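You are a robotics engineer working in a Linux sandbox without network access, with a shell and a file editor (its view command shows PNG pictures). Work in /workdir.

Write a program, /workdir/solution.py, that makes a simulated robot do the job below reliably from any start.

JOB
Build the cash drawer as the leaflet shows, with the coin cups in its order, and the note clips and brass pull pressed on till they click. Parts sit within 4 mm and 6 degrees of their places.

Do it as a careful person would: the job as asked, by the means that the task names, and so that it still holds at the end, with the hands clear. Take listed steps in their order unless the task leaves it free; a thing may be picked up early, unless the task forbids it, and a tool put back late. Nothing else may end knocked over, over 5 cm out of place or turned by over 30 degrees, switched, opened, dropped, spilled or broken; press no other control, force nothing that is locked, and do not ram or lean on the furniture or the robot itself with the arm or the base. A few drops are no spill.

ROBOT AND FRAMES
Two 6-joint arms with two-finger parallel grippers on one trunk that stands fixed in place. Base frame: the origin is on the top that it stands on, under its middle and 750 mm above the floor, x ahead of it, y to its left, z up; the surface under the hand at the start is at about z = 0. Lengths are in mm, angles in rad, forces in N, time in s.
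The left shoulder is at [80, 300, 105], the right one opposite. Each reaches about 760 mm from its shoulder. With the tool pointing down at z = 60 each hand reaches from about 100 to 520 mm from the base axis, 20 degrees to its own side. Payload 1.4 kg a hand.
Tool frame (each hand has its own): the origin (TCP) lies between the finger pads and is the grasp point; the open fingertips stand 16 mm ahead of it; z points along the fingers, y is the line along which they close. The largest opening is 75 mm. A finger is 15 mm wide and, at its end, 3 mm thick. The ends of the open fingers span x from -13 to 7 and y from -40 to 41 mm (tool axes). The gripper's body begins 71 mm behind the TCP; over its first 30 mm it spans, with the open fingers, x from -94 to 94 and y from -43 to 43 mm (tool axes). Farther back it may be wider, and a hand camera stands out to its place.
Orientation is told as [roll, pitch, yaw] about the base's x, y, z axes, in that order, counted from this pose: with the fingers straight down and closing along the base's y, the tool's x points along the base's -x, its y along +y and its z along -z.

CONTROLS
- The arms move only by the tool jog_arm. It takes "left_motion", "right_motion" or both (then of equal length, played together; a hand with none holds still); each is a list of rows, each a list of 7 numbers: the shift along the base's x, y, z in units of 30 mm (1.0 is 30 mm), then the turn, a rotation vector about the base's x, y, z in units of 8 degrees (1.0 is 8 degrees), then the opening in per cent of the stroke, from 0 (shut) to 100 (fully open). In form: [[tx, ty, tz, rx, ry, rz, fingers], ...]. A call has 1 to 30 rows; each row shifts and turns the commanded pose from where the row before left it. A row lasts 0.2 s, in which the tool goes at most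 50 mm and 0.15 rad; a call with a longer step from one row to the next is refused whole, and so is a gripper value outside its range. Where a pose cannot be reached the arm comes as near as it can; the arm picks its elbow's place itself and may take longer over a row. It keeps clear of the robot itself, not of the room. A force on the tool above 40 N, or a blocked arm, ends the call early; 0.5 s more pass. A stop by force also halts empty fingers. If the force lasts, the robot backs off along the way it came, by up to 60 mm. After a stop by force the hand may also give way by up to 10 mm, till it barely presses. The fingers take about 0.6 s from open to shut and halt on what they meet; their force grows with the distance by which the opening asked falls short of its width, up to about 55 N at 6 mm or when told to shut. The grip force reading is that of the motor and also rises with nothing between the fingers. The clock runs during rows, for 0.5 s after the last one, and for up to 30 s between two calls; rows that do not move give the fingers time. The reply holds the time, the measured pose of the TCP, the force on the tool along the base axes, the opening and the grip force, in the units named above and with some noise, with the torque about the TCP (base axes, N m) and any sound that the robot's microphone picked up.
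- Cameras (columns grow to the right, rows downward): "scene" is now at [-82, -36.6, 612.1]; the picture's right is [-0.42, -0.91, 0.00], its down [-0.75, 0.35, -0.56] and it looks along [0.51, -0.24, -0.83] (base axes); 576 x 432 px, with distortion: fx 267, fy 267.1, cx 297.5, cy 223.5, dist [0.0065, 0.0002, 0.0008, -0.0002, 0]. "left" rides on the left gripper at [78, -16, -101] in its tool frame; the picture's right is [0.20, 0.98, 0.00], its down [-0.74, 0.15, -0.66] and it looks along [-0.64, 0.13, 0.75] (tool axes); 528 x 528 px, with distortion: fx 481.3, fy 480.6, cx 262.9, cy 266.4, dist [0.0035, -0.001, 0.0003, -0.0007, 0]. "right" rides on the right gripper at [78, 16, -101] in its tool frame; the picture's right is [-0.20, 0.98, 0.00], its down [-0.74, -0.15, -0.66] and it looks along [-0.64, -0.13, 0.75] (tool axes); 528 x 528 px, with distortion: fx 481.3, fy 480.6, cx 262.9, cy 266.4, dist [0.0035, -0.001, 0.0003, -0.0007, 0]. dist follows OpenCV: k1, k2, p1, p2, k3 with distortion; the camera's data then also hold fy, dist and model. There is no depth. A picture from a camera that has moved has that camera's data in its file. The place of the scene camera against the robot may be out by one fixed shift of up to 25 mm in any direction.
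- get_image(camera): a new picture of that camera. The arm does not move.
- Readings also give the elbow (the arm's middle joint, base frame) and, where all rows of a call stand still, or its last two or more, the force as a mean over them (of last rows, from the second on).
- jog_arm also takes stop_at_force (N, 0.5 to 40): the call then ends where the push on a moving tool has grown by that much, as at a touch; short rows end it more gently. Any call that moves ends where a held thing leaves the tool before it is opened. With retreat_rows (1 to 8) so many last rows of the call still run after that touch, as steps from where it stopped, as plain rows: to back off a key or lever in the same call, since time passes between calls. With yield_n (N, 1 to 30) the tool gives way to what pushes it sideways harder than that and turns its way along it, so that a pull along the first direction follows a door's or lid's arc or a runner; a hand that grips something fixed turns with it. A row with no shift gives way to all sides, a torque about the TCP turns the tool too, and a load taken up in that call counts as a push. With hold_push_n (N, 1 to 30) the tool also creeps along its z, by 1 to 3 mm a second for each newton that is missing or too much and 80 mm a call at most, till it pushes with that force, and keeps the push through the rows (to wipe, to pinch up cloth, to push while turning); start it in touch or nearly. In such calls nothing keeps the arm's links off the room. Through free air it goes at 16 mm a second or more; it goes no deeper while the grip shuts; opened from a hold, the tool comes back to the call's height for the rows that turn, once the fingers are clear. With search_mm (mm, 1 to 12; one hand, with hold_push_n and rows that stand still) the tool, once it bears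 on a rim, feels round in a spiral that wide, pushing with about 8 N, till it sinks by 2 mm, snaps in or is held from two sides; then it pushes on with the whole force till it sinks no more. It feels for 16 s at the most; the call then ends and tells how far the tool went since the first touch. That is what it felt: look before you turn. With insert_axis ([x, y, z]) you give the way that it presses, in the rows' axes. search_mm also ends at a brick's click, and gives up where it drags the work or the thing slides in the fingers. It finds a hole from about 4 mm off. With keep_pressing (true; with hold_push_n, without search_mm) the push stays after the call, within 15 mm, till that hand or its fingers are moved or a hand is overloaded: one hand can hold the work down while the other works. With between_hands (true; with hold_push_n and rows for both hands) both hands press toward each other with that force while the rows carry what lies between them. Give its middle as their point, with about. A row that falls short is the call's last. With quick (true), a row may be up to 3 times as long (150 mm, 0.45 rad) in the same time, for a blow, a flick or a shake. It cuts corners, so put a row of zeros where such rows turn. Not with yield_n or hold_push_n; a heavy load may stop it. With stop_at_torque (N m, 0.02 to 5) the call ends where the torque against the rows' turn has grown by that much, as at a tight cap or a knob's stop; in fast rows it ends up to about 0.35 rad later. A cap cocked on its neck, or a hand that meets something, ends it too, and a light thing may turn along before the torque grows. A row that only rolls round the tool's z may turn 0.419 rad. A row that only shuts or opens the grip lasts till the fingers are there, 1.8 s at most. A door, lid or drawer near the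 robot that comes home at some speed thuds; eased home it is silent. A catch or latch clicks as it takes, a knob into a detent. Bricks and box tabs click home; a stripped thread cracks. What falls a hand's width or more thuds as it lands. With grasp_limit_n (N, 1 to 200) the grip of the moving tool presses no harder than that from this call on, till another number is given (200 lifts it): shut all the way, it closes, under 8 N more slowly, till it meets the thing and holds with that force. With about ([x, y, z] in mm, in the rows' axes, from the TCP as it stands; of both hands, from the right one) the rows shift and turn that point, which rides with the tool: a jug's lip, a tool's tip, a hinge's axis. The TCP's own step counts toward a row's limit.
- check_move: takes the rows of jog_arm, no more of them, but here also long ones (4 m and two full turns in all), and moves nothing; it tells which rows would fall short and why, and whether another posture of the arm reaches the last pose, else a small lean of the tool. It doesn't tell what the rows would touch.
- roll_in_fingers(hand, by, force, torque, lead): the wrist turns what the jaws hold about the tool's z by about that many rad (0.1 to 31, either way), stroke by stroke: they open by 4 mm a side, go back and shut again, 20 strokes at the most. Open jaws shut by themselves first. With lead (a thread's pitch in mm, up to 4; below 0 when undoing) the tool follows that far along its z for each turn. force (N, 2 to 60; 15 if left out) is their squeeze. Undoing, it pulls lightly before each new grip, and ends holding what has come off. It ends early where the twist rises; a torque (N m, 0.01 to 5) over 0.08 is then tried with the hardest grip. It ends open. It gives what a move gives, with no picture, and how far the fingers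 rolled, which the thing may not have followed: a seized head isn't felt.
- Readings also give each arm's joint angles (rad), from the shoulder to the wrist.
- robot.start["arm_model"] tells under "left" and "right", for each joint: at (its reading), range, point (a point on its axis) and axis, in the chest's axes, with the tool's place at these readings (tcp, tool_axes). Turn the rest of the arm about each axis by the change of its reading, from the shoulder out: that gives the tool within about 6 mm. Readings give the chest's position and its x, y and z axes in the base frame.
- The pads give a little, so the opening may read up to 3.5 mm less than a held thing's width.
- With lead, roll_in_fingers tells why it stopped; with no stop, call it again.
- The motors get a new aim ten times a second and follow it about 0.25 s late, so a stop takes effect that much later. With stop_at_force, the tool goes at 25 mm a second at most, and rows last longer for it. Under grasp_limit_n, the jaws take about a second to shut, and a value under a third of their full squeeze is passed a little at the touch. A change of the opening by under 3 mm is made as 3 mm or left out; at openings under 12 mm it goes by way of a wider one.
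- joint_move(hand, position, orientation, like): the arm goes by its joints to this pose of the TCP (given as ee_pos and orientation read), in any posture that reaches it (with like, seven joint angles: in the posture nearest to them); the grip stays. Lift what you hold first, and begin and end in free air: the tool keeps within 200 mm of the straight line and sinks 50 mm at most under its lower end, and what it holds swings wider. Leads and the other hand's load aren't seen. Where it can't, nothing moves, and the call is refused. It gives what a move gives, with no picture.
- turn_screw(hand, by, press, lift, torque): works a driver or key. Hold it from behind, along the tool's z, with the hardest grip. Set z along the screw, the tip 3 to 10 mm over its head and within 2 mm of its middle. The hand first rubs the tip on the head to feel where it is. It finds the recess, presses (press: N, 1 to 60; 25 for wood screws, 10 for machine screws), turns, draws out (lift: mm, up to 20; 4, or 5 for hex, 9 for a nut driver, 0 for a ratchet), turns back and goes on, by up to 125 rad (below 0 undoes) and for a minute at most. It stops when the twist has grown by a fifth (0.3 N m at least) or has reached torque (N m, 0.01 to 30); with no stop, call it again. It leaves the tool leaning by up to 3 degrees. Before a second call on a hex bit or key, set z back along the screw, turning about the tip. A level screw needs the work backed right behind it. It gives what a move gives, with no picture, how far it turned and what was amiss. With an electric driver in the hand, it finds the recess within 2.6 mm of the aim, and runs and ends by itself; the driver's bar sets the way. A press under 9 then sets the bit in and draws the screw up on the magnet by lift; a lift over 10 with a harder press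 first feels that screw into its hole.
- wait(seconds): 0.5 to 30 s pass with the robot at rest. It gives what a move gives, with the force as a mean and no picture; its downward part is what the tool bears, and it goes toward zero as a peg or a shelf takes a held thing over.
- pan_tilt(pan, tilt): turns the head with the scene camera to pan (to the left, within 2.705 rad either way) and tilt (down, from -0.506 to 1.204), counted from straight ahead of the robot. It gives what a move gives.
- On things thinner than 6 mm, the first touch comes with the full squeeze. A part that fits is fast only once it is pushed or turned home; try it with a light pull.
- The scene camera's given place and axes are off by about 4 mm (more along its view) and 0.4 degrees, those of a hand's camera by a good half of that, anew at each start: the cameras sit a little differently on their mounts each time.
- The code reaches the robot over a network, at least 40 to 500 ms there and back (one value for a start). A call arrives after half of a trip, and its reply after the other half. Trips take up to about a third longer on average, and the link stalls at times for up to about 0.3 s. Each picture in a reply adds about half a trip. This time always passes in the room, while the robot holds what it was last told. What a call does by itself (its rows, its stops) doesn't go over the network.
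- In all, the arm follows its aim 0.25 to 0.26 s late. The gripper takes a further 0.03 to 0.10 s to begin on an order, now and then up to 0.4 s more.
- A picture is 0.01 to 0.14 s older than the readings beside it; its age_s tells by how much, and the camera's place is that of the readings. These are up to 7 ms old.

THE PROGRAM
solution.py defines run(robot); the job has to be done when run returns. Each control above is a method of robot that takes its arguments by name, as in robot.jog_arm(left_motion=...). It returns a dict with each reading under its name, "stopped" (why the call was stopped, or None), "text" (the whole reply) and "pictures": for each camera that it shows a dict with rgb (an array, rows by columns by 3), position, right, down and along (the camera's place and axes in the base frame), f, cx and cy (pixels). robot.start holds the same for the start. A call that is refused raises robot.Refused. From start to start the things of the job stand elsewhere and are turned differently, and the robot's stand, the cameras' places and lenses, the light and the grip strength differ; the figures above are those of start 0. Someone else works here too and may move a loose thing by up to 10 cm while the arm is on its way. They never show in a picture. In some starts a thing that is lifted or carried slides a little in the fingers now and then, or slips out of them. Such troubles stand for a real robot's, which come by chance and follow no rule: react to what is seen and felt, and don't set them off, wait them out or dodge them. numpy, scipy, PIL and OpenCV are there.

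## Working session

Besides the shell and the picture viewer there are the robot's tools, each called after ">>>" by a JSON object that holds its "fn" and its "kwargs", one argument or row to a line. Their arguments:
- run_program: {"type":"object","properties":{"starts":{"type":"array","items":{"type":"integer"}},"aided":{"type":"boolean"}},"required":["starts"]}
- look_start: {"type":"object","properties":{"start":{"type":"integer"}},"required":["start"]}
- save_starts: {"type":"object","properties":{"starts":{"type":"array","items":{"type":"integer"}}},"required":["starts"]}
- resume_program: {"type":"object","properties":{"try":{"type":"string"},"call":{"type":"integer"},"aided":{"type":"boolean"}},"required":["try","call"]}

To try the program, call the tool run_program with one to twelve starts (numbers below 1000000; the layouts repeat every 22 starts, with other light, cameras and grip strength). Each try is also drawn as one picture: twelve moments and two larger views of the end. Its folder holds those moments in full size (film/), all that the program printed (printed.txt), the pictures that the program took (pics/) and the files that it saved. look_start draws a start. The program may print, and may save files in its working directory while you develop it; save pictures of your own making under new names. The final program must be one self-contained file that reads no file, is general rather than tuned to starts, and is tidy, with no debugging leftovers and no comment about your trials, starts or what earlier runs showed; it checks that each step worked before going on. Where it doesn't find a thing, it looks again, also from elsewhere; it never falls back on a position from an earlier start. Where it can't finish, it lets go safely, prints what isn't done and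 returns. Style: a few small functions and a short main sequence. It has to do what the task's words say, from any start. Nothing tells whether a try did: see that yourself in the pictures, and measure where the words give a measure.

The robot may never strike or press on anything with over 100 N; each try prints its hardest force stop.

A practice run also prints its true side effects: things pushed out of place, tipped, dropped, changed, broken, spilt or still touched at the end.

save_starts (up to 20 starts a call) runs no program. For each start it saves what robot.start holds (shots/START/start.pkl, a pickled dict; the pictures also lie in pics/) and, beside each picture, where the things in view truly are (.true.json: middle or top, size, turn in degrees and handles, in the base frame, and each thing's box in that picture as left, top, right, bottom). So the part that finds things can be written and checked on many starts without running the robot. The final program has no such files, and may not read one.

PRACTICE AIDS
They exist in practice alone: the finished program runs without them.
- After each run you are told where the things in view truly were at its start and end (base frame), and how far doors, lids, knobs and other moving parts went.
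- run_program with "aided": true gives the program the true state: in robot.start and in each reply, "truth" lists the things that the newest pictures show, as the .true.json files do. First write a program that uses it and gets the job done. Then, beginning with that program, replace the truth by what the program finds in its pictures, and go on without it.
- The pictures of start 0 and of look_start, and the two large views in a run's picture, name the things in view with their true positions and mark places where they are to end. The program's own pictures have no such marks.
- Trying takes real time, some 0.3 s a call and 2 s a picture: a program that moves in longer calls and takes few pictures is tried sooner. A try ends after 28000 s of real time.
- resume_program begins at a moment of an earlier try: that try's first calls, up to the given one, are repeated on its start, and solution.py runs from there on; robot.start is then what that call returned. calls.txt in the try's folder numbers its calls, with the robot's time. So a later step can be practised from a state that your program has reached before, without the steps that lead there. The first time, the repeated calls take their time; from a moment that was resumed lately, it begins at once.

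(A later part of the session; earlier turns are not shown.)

```bash
cd /workdir; cat src/g_planning.py src/i_main.py
```

```text
# ---------------------------------------------------------------- planning

PLAY_ROOM = 12
RELAY_COST, PASSING_COST = 5, 6
SKEWS = [pose(z=10) @ pose(roll=roll, yaw=yaw) @ pose(z=-10) for roll in (0, 9, -9) for yaw in (0, 12, -12)]


def tool_costs(world, part, T, options, lift=28, margin=0.02):
    """What each of some grasps costs each arm with the part at a pose; infinite if out of reach or blocked."""
    tools, widths = T @ np.array([grasp.pose for grasp in options]), np.array([grasp.width for grasp in options])
    slant, costs = np.degrees(np.arccos(np.clip(-tools[:, 2, 2], -1, 1))), np.full((2, len(options)), np.inf)
    for row, arm in zip(costs, world.arms):
        k = np.nonzero((slant < 62) & (norm(tools[:, :3, 3] - arm.points[1]) < 700))[0]
        if not len(k):
            continue
        q, miss = arm.solve(tools[k], margin=margin)
        others, misses = arm.solve(np.array([pose(z=lift) @ tools[k], tools[k] @ pose(z=-28)]), q, margin=margin)
        miss, gaps = np.maximum(miss, misses.max(0)), np.full(len(k), 6.0)
        for width, angles in itertools.product(set(widths[k]), (q, *others)):
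            left = np.nonzero((miss < 8) & (widths[k] == width) & (gaps > 0.5))[0]
            if len(left):
                gaps[left] = np.minimum(gaps[left], world.room(arm, angles[left], width + PLAY_ROOM, [part, arm.other]))
        stretch = np.maximum(0, 1.15 - others[0, :, 2]) / 0.22
        cramp = np.maximum(0, 1 - np.abs(np.array([q, *others])[..., None] - arm.limits).min((0, 2, 3)) / 0.12)
        row[k] = np.where((gaps > 0.5) & (miss < 8), miss + (6 - gaps) * 0.8 + stretch ** 2 + 1.5 * cramp ** 2, np.inf)
    return costs + (slant / 25) ** 2 / 2 + [grasp.cost / 2 for grasp in options]


def spot_costs(world, part, place, options):
    """As tool_costs for a spot on the table, which should not be close to the robot's own body."""
    feet = np.array([[0, 0]] + [arm.points[0, :2] for arm in world.arms])
    return tool_costs(world, part, place, options) + max(0, 200 - norm(feet - place[:2, 3]).min()) / 25


def picking_costs(world, part):
    """The costs of taking the part from where it lies, and for each grasp the skew with which to come at it."""
    options = part.kind.grasps
    costs = [tool_costs(world, part, part.pose, options)]
    if costs[0].min() > 3 and part not in world.boards:
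        costs += [2.5 + tool_costs(world, part, part.pose, [skewed(grasp, skew) for grasp in options]) for skew in SKEWS[1:]]
    costs = np.array(costs)
    for arm, failed in part.failed:
        costs[:, world.arms.index(arm)] += [4 / (1 + np.abs(grasp.pose - failed.pose)[:3, :3].sum()) for grasp in options]
    return costs.min(0), costs.argmin(0)


def skewed(grasp, skew):
    return SimpleNamespace(**{**vars(grasp), 'pose': grasp.pose @ skew})


def fitting_costs(world, part, goal):
    costs = tool_costs(world, part, world.case.pose @ goal, part.kind.grasps, part.kind.entry + 12, 0.03)
    return np.where([grasp.seats for grasp in part.kind.grasps], costs, np.inf)


def hand_gap(grasp, others):
    """The least gap between a hand in one grasp and a hand in each of some others."""
    fingers, gaps = finger_shape(round(grasp.width + PLAY_ROOM)), []
    for other in others:
        points = np.r_[finger_shape(round(other.width + PLAY_ROOM)).skin(7), HAND.skin(24)]
        points = apply(inv(grasp.pose) @ other.pose, points)
        gaps.append(min(fingers.gap(points).min(), HAND.gap(points).min()))
    return np.array(gaps)


@lru_cache(maxsize=None)
def change_costs(kind):
    """What it costs to get from each grasp of each arm to each other: nothing to keep it, more to pass the part over."""
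    seating = np.array([grasp.seats for grasp in kind.grasps])
    passing = np.full((len(seating),) * 2, np.inf)
    for k in np.nonzero(~seating)[0]:
        gaps = hand_gap(kind.grasps[k], list(itertools.compress(kind.grasps, seating)))
        passing[k, seating] = np.where(gaps > 6, PASSING_COST + (30 - gaps) / 6, np.inf)
    keeping = np.where(np.eye(len(seating)), 0, np.inf)
    return np.block([[keeping, passing], [passing, keeping]])


@lru_cache(maxsize=None)
def holding_out(arm):
    """Many postures in which an arm holds its hand out between the two arms, not upward."""
    random, found = np.random.default_rng(0), []
    for _ in range(20):
        q = random.uniform(*(arm.limits + [0.15, -0.15]).T, (20000, 6))
        T = arm.forward(q, raw=True)
        found.append(q[(np.abs(T[:, :3, 3] - [280, 0, 240]) < [130, 170, 90]).all(1) & (T[:, 2, 2] < 0)])
    return np.vstack(found)


def meeting(world, giver, given, grasp, count=None):
    """Joint angles at which an arm holds out a part so that the other gets it in a grasp; None if there are none."""
    taker, q = giver.other, holding_out(giver)[:count]
    T = giver.forward(q) @ inv(given) @ grasp.pose
    q, T = q[T[:, 2, 2] < 0], T[T[:, 2, 2] < 0]
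    if not len(q):
        return None
    taken, miss = taker.solve(np.array([T, T @ pose(z=-60)]), margin=0.12)
    ends = [np.linspace(*arm.links(angles).swapaxes(0, 1)[[1, 3]], 6, axis=1) for arm, angles in ((giver, q), (taker, taken[0]))]
    good = (miss.max(0) < 2) & (norm(ends[0][:, None] - ends[1][:, :, None]).min((1, 2)) > 150)
    costs = np.where(good, norm((np.array([q, taken[0]]) - giver.usual) * [0.5, 1, 1, 0.7, 1.5, 0.3]).sum(0), np.inf)
    for k in np.argsort(costs)[:min(20, good.sum())]:
        if min(world.room(giver, q[[k]], but=[taker]).min(), world.room(taker, taken[:, k], but=[giver]).min()) > 25:
            return q[k]


def free_places(world, part, count):
    """Poses on the table that is seen to be bare, the roomier ones first."""
    view, cell = world.overview, 5
    grid = np.stack(np.mgrid[0:520:cell, -700:700:cell, 5:6], -1)[:, :, 0].astype(float)
    shares = colour_shares(world, view)
    bare = view.lookup((shares['table'] + shares['wood'] + shares['pale']) * view.open, view.project(grid)) > 0.5
    for node, shape in world.things(part) + [(world.case, DRAWER)]:
        bare &= shape.gap(apply(inv(node.pose), grid)) > 3
    room = cv2.distanceTransform(np.pad(bare & on_table(world, grid), 1).astype(np.uint8), cv2.DIST_L2, 3) * cell
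    spots = grid[bare][world.random.integers(bare.sum(), size=3000)] * [1, 1, 0]
    rests = np.array(part.kind.rests)[world.random.integers(-2, len(part.kind.rests), size=len(spots)).clip(0)]
    places = from_twist(np.c_[spots, np.zeros((len(spots), 2)), world.random.uniform(-np.pi, np.pi, len(spots))]) @ rests
    rows, columns, _ = np.moveaxis(((apply(places, part.shape.skin(18)) - grid[0, 0]) / cell + 1.5).astype(int), -1, 0)
    gaps = room[rows.clip(0, len(room) - 1), columns.clip(0, room.shape[1] - 1)].min(1)
    order = np.argsort(world.random.uniform(0, 25, len(gaps)) - np.minimum(gaps, 45))
    return places[order[gaps[order] > 14]][:count]


def next_leg(world, part, aside=False):
    """The first leg of the cheapest way home, by spots on the table where needed or if the part is to be put `aside`.

    `takers` lists the other hand's grasps, the best first, if the part is to be passed over on this leg.
    """
    start, skews = picking_costs(world, part)
    end, change = fitting_costs(world, part, part.goal), change_costs(part.kind)
    least, places, costs = start.min() + end.min(), [None], [end.ravel()]
    if least == np.inf:
        raise Trouble('no grasp gets at it' if start.min() == np.inf else 'its place is out of reach')
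    start, held = start.reshape(-1, 1) + change, [np.full(end.size, np.inf)]
    onward = np.array([np.inf if aside else 0])
    spots = free_places(world, part, 240) if (start + costs[0] + onward).min() > least + RELAY_COST else []
    for first in range(0, len(spots), 20):
        for place in spots[first:first + 20]:
            places.append(place)
            costs.append(spot_costs(world, part, place, part.kind.grasps).ravel())
            held.append((costs[-1][:, None] + change).min(0))
        legs = np.array([(row + costs).min(1) for row in held]) + RELAY_COST
        rest = np.r_[0, legs[1:, 0]]
        for _ in range(3):
            rest = np.minimum(rest, (legs + rest).min(1))
        onward = np.r_[onward[0], rest[1:]]
        if ((start.min(0) + costs).min(1) + onward).min() < least + RELAY_COST + 3 + first / 12:
            break
    while True:
        totals = (start.min(0) + costs).min(1) + onward
        if totals.min() == np.inf:
            raise Trouble('no grasp takes it to its place')
        ways = (start + costs[totals.argmin()]).reshape(end.shape * 2)
        side, k, last, n = np.unravel_index(ways.argmin(), ways.shape)
        arm, options = world.arms[side], part.kind.grasps
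        if side == last or meeting(world, arm, options[k].pose, options[n], 400) is not None:
            takers = [options[n] for n in np.argsort(ways[side, k, last]) if last != side and ways[side, k, last, n] < np.inf]
            return SimpleNamespace(arm=arm, grasp=options[k], skew=SKEWS[skews[side, k]], takers=takers, place=places[totals.argmin()])
        start[side * len(options) + k, last * len(options) + n] = np.inf


def share_out_holes(world):
    """Gives each free hole to the clip that suits it, and puts the clips in order: the middle hole has least room."""
    clips = [clip for clip in world.clips if not clip.fitted]
    holes, costs = [clip.goal for clip in clips], []
    for clip in clips:
        held = (picking_costs(world, clip)[0].reshape(-1, 1) + change_costs(CLIP)).min(0)
        for hole in holes:
            end, there = fitting_costs(world, clip, hole).ravel(), apart(clip, clip.pose, world.case.pose @ hole) < 8
            costs.append(-99 if there else min((held + end).min(), held.min() + end.min() + RELAY_COST + 3, 99))
    for clip, k in zip(clips, linear_sum_assignment(np.reshape(costs, (len(clips), -1)))[1]):
        clip.goal = holes[k]
    world.clips.sort(key=lambda clip: abs(clip.goal[1, 3] - 1))


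def loose_parts(world, *but):
    return [part for part in world.parts if part.known and part.parent is None and not part.fitted and part not in but]


def in_the_way(world, part):
    """Loose parts that stand where the part is to go, or that it would hem in there."""
    found, goal = [], world.case.pose @ part.goal
    for other in loose_parts(world, part):
        gap = part.shape.gap(apply(inv(goal) @ other.pose, other.shape.skin(9)), 60.0).min()
        if gap < 8:
            found.append(other)
        elif gap < 60 and part in world.boards:
            now = picking_costs(world, other)[0].min()
            world.planned = [(SimpleNamespace(pose=goal), part.shape)]
            found += [other] * int(picking_costs(world, other)[0].min() > now + 3)
            world.planned = []
    return found


def hemming_in(world, part):
    """If no grasp gets at the part, the loose parts around it that can be moved, the nearest first."""
    gaps = {other: part.shape.gap(apply(inv(part.pose) @ other.pose, other.shape.skin(9)), 80.0).min() for other in loose_parts(world, part)}
    near = sorted((other for other in gaps if gaps[other] < 80), key=gaps.get)
    if not near or picking_costs(world, part)[0].min() < 9:
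        return []
    return [other for other in near if picking_costs(world, other)[0].min() < 9]


# ---------------------------------------------------------------- the job

def calibrate(world, arm):
    """Learns an arm's errors from pictures of the fixed things, taken from several sides."""
    marks = [(world.case, [x, y, 30]) for x in (70, -70) for y in (130, -130)]
    marks += [(world.rack, [0, 60, 30]), (world.rack, [-30, -60, 30]), (world.holder, [-30, -50, 30])]
    points = sorted((apply(body.pose, [point])[0] for body, point in marks), key=lambda point: norm(point - arm.points[0] - [220, 0, 0]))
    eyes, good, bad = [], 0, 0
    for point in points[:3] * 6:
        try:
            view = world.look([arm], point, 260 if good else 310, world.bodies, eyes, 18 if good > 1 else 29)
        except Trouble:
            continue
        eyes.append(arm.camera.pose[:3, 3])
        good, bad = (good + 1, 0) if world.orient(view) else (good, bad + 1)
        if good == 5:
            return
        if bad == 2:
            arm.forget()
            good = bad = 0
    raise Trouble(f'the {arm.side} arm could not be calibrated')


def get_ready(world):
    """Finds the station, calibrates the arms and finds every part."""
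    for arm in world.arms:
        arm.line(pose(-60, 0, 110) @ arm.pose, 30, free=True)
    find_station(world)
    for arm in world.arms[::-1]:
        calibrate(world, arm)
    for part in world.boards + [world.pull] + world.clips[::-1]:
        with suppress(Trouble):
            part.sure = confirm(world, part)
    for part in world.parts:
        if not part.sure:
            with suppress(Trouble):
                find(world, part)


def keep_track(world):
    """Looks over the table, and finds again whatever someone has moved."""
    view = world.look_from_above()
    for part in [part for part in world.parts if part.known and has_moved(world, view, part)]:
        part.fitted = False
        locate(world, part)


def carry(world, part, aside=False):
    """Takes a part one leg further: into the drawer, or to a spot on the table."""
    if not part.sure:
        locate(world, part)
    part.sure = False
    leg = next_leg(world, part, aside)
    pick(world, part, leg)
    if leg.takers:
        pass_over(world, leg.arm, leg.takers)
    if leg.place is None:
        fit_in(world, part.parent)
    else:
        set_down(world, part.parent, leg.place)


def advance(world, part):
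    """Does the next thing that the part needs."""
    if not part.sure:
        locate(world, part)
    elif not is_seated(world, part) or part.kind.clicks and not part.clicked:
        keep_track(world)
        others = in_the_way(world, part) or hemming_in(world, part)
        carry(world, others[0] if others else part, aside=bool(others))
    else:
        part.put(part.goal, spread([1, 1.5, 0.2, 0.2, 0.2, 1.5] if part.kind is CUP else [0.4, 0.6, 0.2, 0.1, 0.1, 0.1]), world.case)
        part.fitted = True


def install(world, parts):
    """Fits parts one after the other, and starts over with one whenever something goes wrong."""
    while not all(part.fitted for part in parts):
        if parts is world.clips and all(clip.sure for clip in parts):
            share_out_holes(world)
        part = next(part for part in parts if not part.fitted)
        part.patience -= 1
        if part.patience < 0:
            raise Trouble(f'the {part.name} cannot be fitted')
        try:
            advance(world, part)
        except Exception as trouble:
            print(f'{part.name}: {trouble}')
            part.patience -= 8 * isinstance(trouble, Lost)
            recover(world, part)


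def run(robot):
    world = World(robot)
    try:
        get_ready(world)
        install(world, world.boards)
        read_leaflet(world)
        for parts in world.cups, world.clips, [world.pull]:
            install(world, parts)
        keep_track(world)
        install(world, world.parts)
    except Trouble as trouble:
        print('Stopped:', trouble)
    with suppress(Trouble):
        world.park()
    missing = [part.name for part in world.parts if not part.fitted]
    print('Not fitted: ' + ', '.join(missing) if missing else 'The cash drawer is built.')
```

```bash
cd /workdir; cat src/h_handling.py; cat sub.py lg.sh st.py
```

```text
# ---------------------------------------------------------------- handling

PECKS = np.array([[np.cos(a), np.sin(a)] for a in np.arange(6) * np.pi / 3])
PECKS = np.r_[PECKS * 2.1, PECKS[:, ::-1] * 3.7, [[0, 6], [0, -6], [4.5, 0], [-4.5, 0]]]
SEAT = 5  # a part that is blocked no higher than this is on its seat


def hold(arm, part, grasp):
    """Makes the part ride in the hand, square between the pads."""
    error = to_twist(inv(arm.pose) @ part.pose @ grasp.pose) * [1, 0, 1, 0, 1, 0]
    local = from_twist(error) @ inv(grasp.pose)
    part.put(local, spread([1.5, 0.3, 1.5, 0.7, 1.5, 0.5], inv(local)), arm)
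    arm.load, part.sure, part.clicked = part, False, False


def stand_off(world, arm, tool, least):
    """A tool pose drawn back at least so far, and till the fingers can open wide."""
    poses = tool @ np.array([pose(z=-least - more) for more in range(0, 51, 10)])
    q = arm.solve(poses, lever=60)[0]
    return poses[np.min([world.room(arm, q, opening) for opening in (35, 55, 75)], 0).clip(max=4).argmax()]


def come_over(world, arm, part, tool):
    """Brings the hand to just short of a pose on the part, and makes sure that the part is still there."""
    world.travel(arm, arm.solve(stand_off(world, arm, part.pose @ tool, 55), lever=60)[0])
    for _ in range(3):
        before = part.pose @ tool
        if not sees(world, world.snap(arm), part):
            raise Trouble('it is not where it was')
        if norm(to_twist(inv(before) @ part.pose @ tool) * [1, 1, 1, 60, 60, 60]) < 6:
            break
        arm.line(stand_off(world, arm, part.pose @ tool, 50))
    arm.line(stand_off(world, arm, part.pose @ tool, 30), 10, free=True)
    if not sees(world, world.snap(arm), part):
        raise Trouble('it is not where it was')


def grab(world, arm, part, grasp, skew=SKEWS[0]):
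    """Shuts a hand on the part. The grasp stays on the part's list of failed ones till the caller strikes it off."""
    tool = grasp.pose @ skew
    part.failed.append((arm, grasp))
    come_over(world, arm, part, tool)
    arm.open(grasp.width + PLAY_ROOM)
    arm.settle(stand_off(world, arm, part.pose @ tool, 30), 2.5)
    arm.line(part.pose @ tool, 10, free=True)
    arm.settle(part.pose @ tool)
    if norm((inv(part.pose @ tool) @ arm.pose)[:3, 3]) > 5:
        raise Trouble('the hand does not get to it')
    arm.open(0, grasp.squeeze)
    arm.grasp = grasp
    if not arm.grips():
        raise Trouble(f'the fingers shut to {arm.width} mm')
    hold(arm, part, grasp)


def pick(world, part, leg):
    """Takes the part and lifts it, right out of the drawer if it is in there."""
    off = astray(world, part).mean(0)
    grab(world, leg.arm, part, leg.grasp, leg.skew)
    leg.arm.line(pose(z=max(28, (part.kind.entry + 10 - off[2]) * (norm(off[:2]) < 10))) @ leg.arm.pose, 10, free=True)
    look_at_load(world, leg.arm)
    part.failed.pop()


def pass_over(world, giver, options):
    """Hands the load to the other arm, in the first of some grasps that it can reach."""
    part = giver.load
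    for grasp in options:
        angles = meeting(world, giver, inv(part.local), grasp)
        if angles is not None:
            world.travel(giver, angles)
            grab(world, giver.other, part, grasp)
            release(world, giver)
            look_at_load(world, giver.other)
            return part.failed.pop()
    raise Trouble('the hands cannot meet')


def release(world, arm, force=0, back=60):
    """Opens the hand, while it bears down with a force, and backs it away."""
    arm.load = None
    arm.push(force)
    arm.open(arm.width + PLAY_ROOM)
    arm.line(stand_off(world, arm, arm.pose, back), 12, free=True)
    arm.open(75)


def look_at_load(world, arm):
    """Measures how the held part lies in the fingers. That it has slid or swung is believed only if that clearly fits better."""
    part, view, kalman = arm.load, world.snap(arm), world.kalman
    world.orient(view)
    x, cov, best = kalman.x, kalman.cov, None
    for slide, twist in (0.3, 0.1), (4, 0.1), (10, 6):
        kalman.x, kalman.cov = x, cov.copy()
        part.doubt(spread([slide, 0, slide, twist, slide, twist], inv(part.local)))
        share, weight = fit(view, [part])[part]
        if best is None or share > best.share + 0.025 and weight > 8:
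            best = SimpleNamespace(share=share, weight=weight, state=(kalman.x, kalman.cov))
        if best.weight < 8 or slide > 1 and best.share > 0.7:
            break
    kalman.x, kalman.cov = best.state
    if best.share < 0.5 and best.weight > 8:
        raise Trouble('it does not show in the hand')


def set_down(world, arm, place):
    part = arm.load
    world.travel(arm, arm.solve(pose(z=25) @ place @ inv(part.local), lever=60)[0])
    look_at_load(world, arm)
    arm.line(pose(z=-7) @ place @ inv(part.local), 5)
    error = to_twist(part.pose @ inv(place) @ pose(*place[:2, 3]))
    part.lay(pose(*error[:2], yaw=np.degrees(error[5])) @ pose(*-place[:2, 3]) @ place, [3, 3, 0.3, 0.3, 0.3, 3])
    release(world, arm)
    part.sure, part.failed = sees(world, world.snap(arm), part), []


def aim(world, part, x, y, z):
    """The tool pose that holds the part so far off its place."""
    return world.case.pose @ pose(x, y, z) @ part.goal @ inv(part.local)


def astray(world, part):
    """How far the part's corners are off their places, along the case's axes."""
    return apply(inv(world.case.pose) @ part.pose, part.shape.corners) - apply(part.goal, part.shape.corners)


def offset(world, part):
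    """How far the part is off its place: across on average, and upward at its highest corner."""
    off = astray(world, part)
    return np.r_[off[:, :2].mean(0), off[:, 2].max()]


def step_down(world, arm, spot, depth=9):
    """Tries to lower the held part, level, by a step. Boards swing easily, so they are watched all the way."""
    part, before = arm.load, offset(world, arm.load)
    arm.line(aim(world, part, *spot - 0.6 * np.clip(before[:2] - spot, -1.5, 1.5), before[2] - depth), 3)
    if part in world.boards or offset(world, part)[2] > before[2] - depth + 4:
        look_at_load(world, arm)
    return offset(world, part)


def peck(world, arm, spot, height):
    """Lifts the held part off what blocks it at a height, and lowers it again at another spot."""
    over = aim(world, arm.load, *spot, height + 2.5)
    arm.line(over, 3)
    arm.settle(over, 0.7)
    return step_down(world, arm, spot, offset(world, arm.load)[2] - height + 7)


def downhill(world, part):
    """A step towards the lower side of a part that is held up at the other."""
    return np.clip((inv(world.case.pose) @ part.pose)[:2, 2] * np.ptp(part.shape.corners, axis=0)[:2] / 2, -3, 3)


def has_swung(arm):
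    return turn_between(inv(arm.grasp.pose), arm.load.local) > 16


def work_in(world, arm):
    """Lowers the held part, and feels about for the way on wherever it is blocked. Returns the height reached."""
    part, shift = arm.load, np.zeros(2)
    height = offset(world, part)[2]
    while True:
        way = np.array([part.kind.slack[int(height < part.kind.entry - 8)], 0])
        off = step_down(world, arm, way + shift)
        if off[2] > height - 3:
            height, pecks = off[2], list(PECKS[np.argsort(norm(PECKS - downhill(world, part)))])
            off = step_down(world, arm, off[:2], 11) if height > SEAT else off
            while off[2] > height - 3:
                if off[2] < SEAT or not pecks or has_swung(arm):
                    return off[2]
                off = peck(world, arm, way + shift + pecks.pop(0), height)
            shift = off[:2] - way
        height = off[2]


def press(arm):
    """Presses down ever harder, till something clicks."""
    with suppress(Stopped):
        for force in range(8, 41, 4):
            if not arm.clicked:
                arm.push(force)


def line_up(world, arm):
    """Holds the part just over its way in."""
    part = arm.load
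    for height in 20, 8:
        arm.line(aim(world, part, part.kind.slack[0], 0, part.kind.entry + height), 4, free=True)
        look_at_load(world, arm)
    arm.settle(aim(world, part, part.kind.slack[0], 0, part.kind.entry + 7), 1.0)


def fit_in(world, arm):
    """Works the held part into its place in the case, lets go and looks at it.

    A board that has swung in the fingers, but is well inside its slots, is left to slide down by itself.
    """
    part, arm.clicked = arm.load, False
    world.travel(arm, arm.solve(aim(world, part, 0, 0, part.kind.entry + 28), lever=60)[0])
    for last_try in False, False, True:
        line_up(world, arm)
        height = work_in(world, arm)
        inside = height < SEAT or has_swung(arm) and part in world.boards and height < part.kind.entry - 10
        if inside and norm(offset(world, part)[:2]) < 8:
            break
        if last_try or has_swung(arm):
            raise Trouble('it does not go in')
    if part.kind.clicks:
        press(arm)
    world.case.doubt(spread([0.6, 0.6, 0, 0, 0, 0.2]))
    part.put(part.goal, spread([3, 3, max(1, height / 2), 0.5, 0.5, 0.5]), world.case)
    release(world, arm, 9 * part.kind.clicks)
    part.clicked = arm.clicked
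    part.sure = sees(world, world.snap(arm), part) and is_seated(world, part)


def is_seated(world, part):
    """Whether the part is seen at its place; heights are seen less well than the rest."""
    return norm(astray(world, part) * [1, 1, 0.7]).max() < 4 + 2 * part.clicked


def put_away(world, arm):
    """Lifts what a hand holds clear of the drawer and sets it down: on the table, else across the case's walls."""
    part = arm.load
    places, held = list(free_places(world, part, 60)), skewed(arm.grasp, inv(part.local @ arm.grasp.pose))
    costs = [spot_costs(world, part, place, [held])[world.arms.index(arm), 0] for place in places]
    if part.kind in (BACK, RAIL, FRONT):
        places.append(world.case.pose @ pose(-0.25 * part.goal[0, 3], 0, part.kind.entry) @ part.goal)
        costs.append(99)
    if min(costs, default=np.inf) == np.inf:
        raise Trouble('there is no room to put it down')
    arm.line(pose(z=np.clip(80 - apply(part.pose, part.shape.corners)[:, 2].min(), 0, 75)) @ arm.pose, 6)
    set_down(world, arm, places[np.argmin(costs)])


def recover(world, part):
    """Frees the hands after a mishap, an empty one first."""
    for arm in sorted(world.arms, key=lambda arm: arm.load is not None):
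        if arm.load:
            with suppress(Trouble):
                arm.push()
                put_away(world, arm)
        if arm.load:
            arm.load.lay(arm.load.pose, [10, 10, 10, 5, 5, 5])
        if arm.load or not world.is_parked(arm):
            with suppress(Trouble):
                release(world, arm, back=50 * (arm.pose[2, 3] < 100 or arm.other.load is not None))
    part.sure = False
def sub(f,a,b):
    s=open(f).read(); assert s.count(a)>=1,(f,a); open(f,'w').write(s.replace(a,b,1))
def cut(f,a,b,new):
    s=open(f).read(); i=s.index(a); j=s.index(b,i+1) if b else len(s); open(f,'w').write(s[:i]+new+s[j:])
# usage: lg.sh RUN [pattern-to-drop]
grep -v "^  fit\|^$\|^locate\|   in hand\|\] aim \|   press \|^ hold\|CHECKPOINT\|${2:-zzzz}" runs/$1/log.txt | cut -c1-${3:-150}
import sys,re,glob
rows=[]
for f in sorted(glob.glob('runs/%s*/log.txt'%sys.argv[1])):
    s=f.split('start')[1].split('/')[0]; name=None; steps=[]
    for l in open(f):
        if l.startswith('LEG'): name=l.split()[1:3]; name='cup' if 'cup' in name else ' '.join(name)[:7]; arm=('L' if ' left ' in l else 'R')+l.split('home tilt')[-1].split()[0][:2]; steps=[]
        m=re.match(r'   step \[(\d+)\] \[.*?\] top (\S+) \((\S+) (\S+) (\S+) \| (\S+) (\S+) (\S+)\)',l)
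        if m: steps.append([float(x) for x in m.groups()])
        if l.startswith(('   slide','   peck')): steps.append(None)
        if 'WORKED' in l:
            out='';n=0;last=None
            for k,st in enumerate(steps):
                if st is None:
                    if not n: out+=' B%.0f(%.1f,%.1f)'%(last[1],last[2],last[3]); h=last[1]
                    n+=1
                else:
                    if n and st[1]<h-3: out+='x%d>(%.1f,%.1f)'%(n,st[2],st[3]); n=0
                    last=st
            if n: out+='x%d FAIL'%n
            rows.append((name,s,arm,out,last)); steps=[]
for name in sorted({r[0] for r in rows}):
    rs=[r for r in rows if r[0]==name]; ok=[r for r in rs if not r[3]]
    print(name,len(rs),'direct',len(ok),' '.join('%.1f,%.1f/%.0f'%(r[4][2],r[4][3],r[4][1]) for r in ok[:int(sys.argv[2]) if len(sys.argv)>2 else 12]))
    for r in rs:
        if r[3]: print('   ',r[1],r[2],'[%d]'%r[4][0],r[3],'end %.1f,%.1f/%.0f'%(r[4][2],r[4][3],r[4][1]))
```

```bash
cd /workdir; cp -r src old/src_038; python st.py 038 | cut -c1-260
```

```text
back bo 11 direct 11 0.6,2.2/2 0.6,-0.4/-0 -0.1,-0.0/0 0.4,0.4/0 0.6,0.3/-0 0.3,-0.3/0 0.4,0.3/0 0.7,0.4/0 0.4,-0.0/0 0.7,-0.1/0 -0.1,0.4/0
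brass p 11 direct 11 -0.2,-0.5/2 -0.8,-0.0/2 0.2,-0.8/3 -0.1,0.0/3 -0.5,0.5/2 -0.0,0.1/2 -0.9,-0.1/4 -1.1,-0.5/4 -0.5,-0.3/3 0.1,-0.6/3 -0.6,-0.4/2
cross r 11 direct 11 0.6,0.6/-2 -0.0,0.0/-2 0.4,2.3/-1 0.1,0.2/-3 0.5,1.6/-1 -0.1,0.1/-2 0.4,0.5/-2 0.3,0.4/-2 -0.3,1.4/-2 -0.3,-0.2/-3 0.4,-0.1/-2
cup 77 direct 58 0.6,0.1/-0 0.5,-0.6/-0 0.4,-0.8/-1 0.1,-0.0/-1 0.6,-0.8/-1 0.4,-1.1/1 1.0,1.2/-0 0.6,-0.6/-1 0.9,-0.2/-0 0.5,-0.1/0 0.7,0.3/0 0.6,0.4/-0
    25 L16 [727]  B30(0.1,-2.6)x16>(0.3,-6.2) end 0.2,-4.1/-1
    25 L24 [805]  B34(0.0,2.7)x7>(0.3,-3.8) end 0.9,-4.9/-1
    51 L8 [724]  B33(-0.3,2.0)x1>(1.1,-1.5) end 0.8,-0.7/-1
    53 R8 [523]  B33(2.3,-1.4)x1>(-1.9,-0.4) end -1.5,-1.3/-0
    59 L24 [489]  B29(0.9,-4.4)x16 FAIL end 2.4,-7.4/33
    59 L24 [598]  B29(0.2,-4.7)x16 FAIL end 2.1,-6.3/33
    59 L24 [699]  B29(0.1,-4.5)x16 FAIL end 2.2,-4.3/29
    59 L24 [837]  B29(0.5,-4.9)x16 FAIL end 2.4,-6.9/33
    59 L24 [940]  B30(0.0,-4.3)x16 FAIL end 1.7,-7.5/33
    59 L24 [1050]  B30(-0.1,-4.3)x16 FAIL end 3.1,-6.7/34
    59 R16 [1105]  B29(1.3,2.3)x1>(-1.5,-1.3) end -0.1,0.0/-1
    60 L16 [475]  B28(0.0,-4.9)x16 FAIL end 2.4,-6.2/33
    60 L16 [576]  B28(-0.6,-0.6)x16 FAIL end 1.2,-6.5/33
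    60 L16 [681]  B29(0.8,-5.0)x16 FAIL end 2.4,-5.4/32
    60 L16 [811]  B29(0.5,-4.7)x16 FAIL end 2.3,-6.6/33
    60 L16 [919]  B28(0.4,-0.7)x16>(-0.4,-5.8) end 0.4,-3.5/-1
    60 L24 [969]  B34(0.1,3.1)x2>(-0.6,-1.3) end -0.2,-1.0/-0
    61 R8 [590]  B33(2.4,-0.9)x1>(-1.2,0.8) end -0.0,0.7/-1
    64 R0 [578]  B33(1.7,-1.1)x1>(-1.8,-1.0) end -1.6,-1.7/-0
divider 22 direct 19 0.8,0.0/3 2.3,0.2/0 0.8,-0.4/1 0.9,0.5/1 1.6,-0.5/0 1.2,-0.0/-0 0.5,-0.5/1 1.6,-0.4/-0 0.3,-0.1/1 1.4,0.1/-0 1.5,-0.3/-0 1.4,-0.0/0
    44 R0 [277]  B47(0.0,1.0)x1>(-0.7,-0.1) end 1.2,-0.1/-1
    51 L0 [340]  B15(-2.7,1.0)x9>(2.4,-1.5) end 2.5,-1.9/-1
    59 R0 [243]  B47(0.4,0.2)x1>(-2.6,-0.7) B16(-3.1,-1.2)x1>(0.6,-1.3) end 1.1,-1.2/0
note cl 35 direct 32 2.0,0.1/-0 0.8,-0.2/1 2.8,-1.0/4 0.7,-0.7/-0 2.2,-0.3/1 1.6,-0.4/-0 1.2,-0.7/0 1.3,-0.5/1 0.9,-0.1/1 1.4,-0.3/1 0.9,-0.4/-2 1.0,-0.2/1
    25 L40 [921]  B10(9.2,-5.3)x1>(1.3,-0.3) end 2.4,0.3/1
    44 R0 [817]  B8(2.8,0.1)x2>(1.2,-1.2) end 0.9,-0.9/-1
    54 R40 [961]  B8(1.7,-0.8)x3>(2.0,-0.4) end 2.9,-0.0/4
oak fro 18 direct 9 -2.8,-1.0/68 0.2,1.0/69 -0.2,0.4/2 -0.5,0.1/2 -0.5,0.8/2 -0.9,0.6/2 -0.5,0.5/2 -0.6,0.8/2 -1.0,0.6/3
    44 R8 [359]  B54(-0.2,-1.2)x6>(-7.3,-2.0) end -8.3,-2.5/1
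    44 R8 [390]  B54(0.1,0.0)x1>(-1.2,-0.2) end -0.6,0.6/2
    51 R16 [508]  B55(-0.0,0.6)x16 FAIL end -0.2,5.8/56
    53 R16 [332]  B54(-0.7,-0.8)x2>(-0.8,0.6) end -0.3,0.4/2
    54 R8 [345]  B55(-1.9,-0.5)x8>(-8.1,-4.2) end -8.8,-5.6/2
    54 R8 [438]  B54(-1.7,-1.9)x16 FAIL end -0.5,5.0/55
    54 R8 [541]  B54(-1.3,-1.0)x16 FAIL end -1.3,-6.9/54
    57 R24 [305]  B32(-0.3,1.0)x1>(-0.5,0.6) end -0.2,0.5/3
    63 R8 [352]  B50(0.2,1.9)x7>(-1.1,1.0) B14(-0.5,1.5)x1>(0.0,0.8) end -0.1,1.3/2
```

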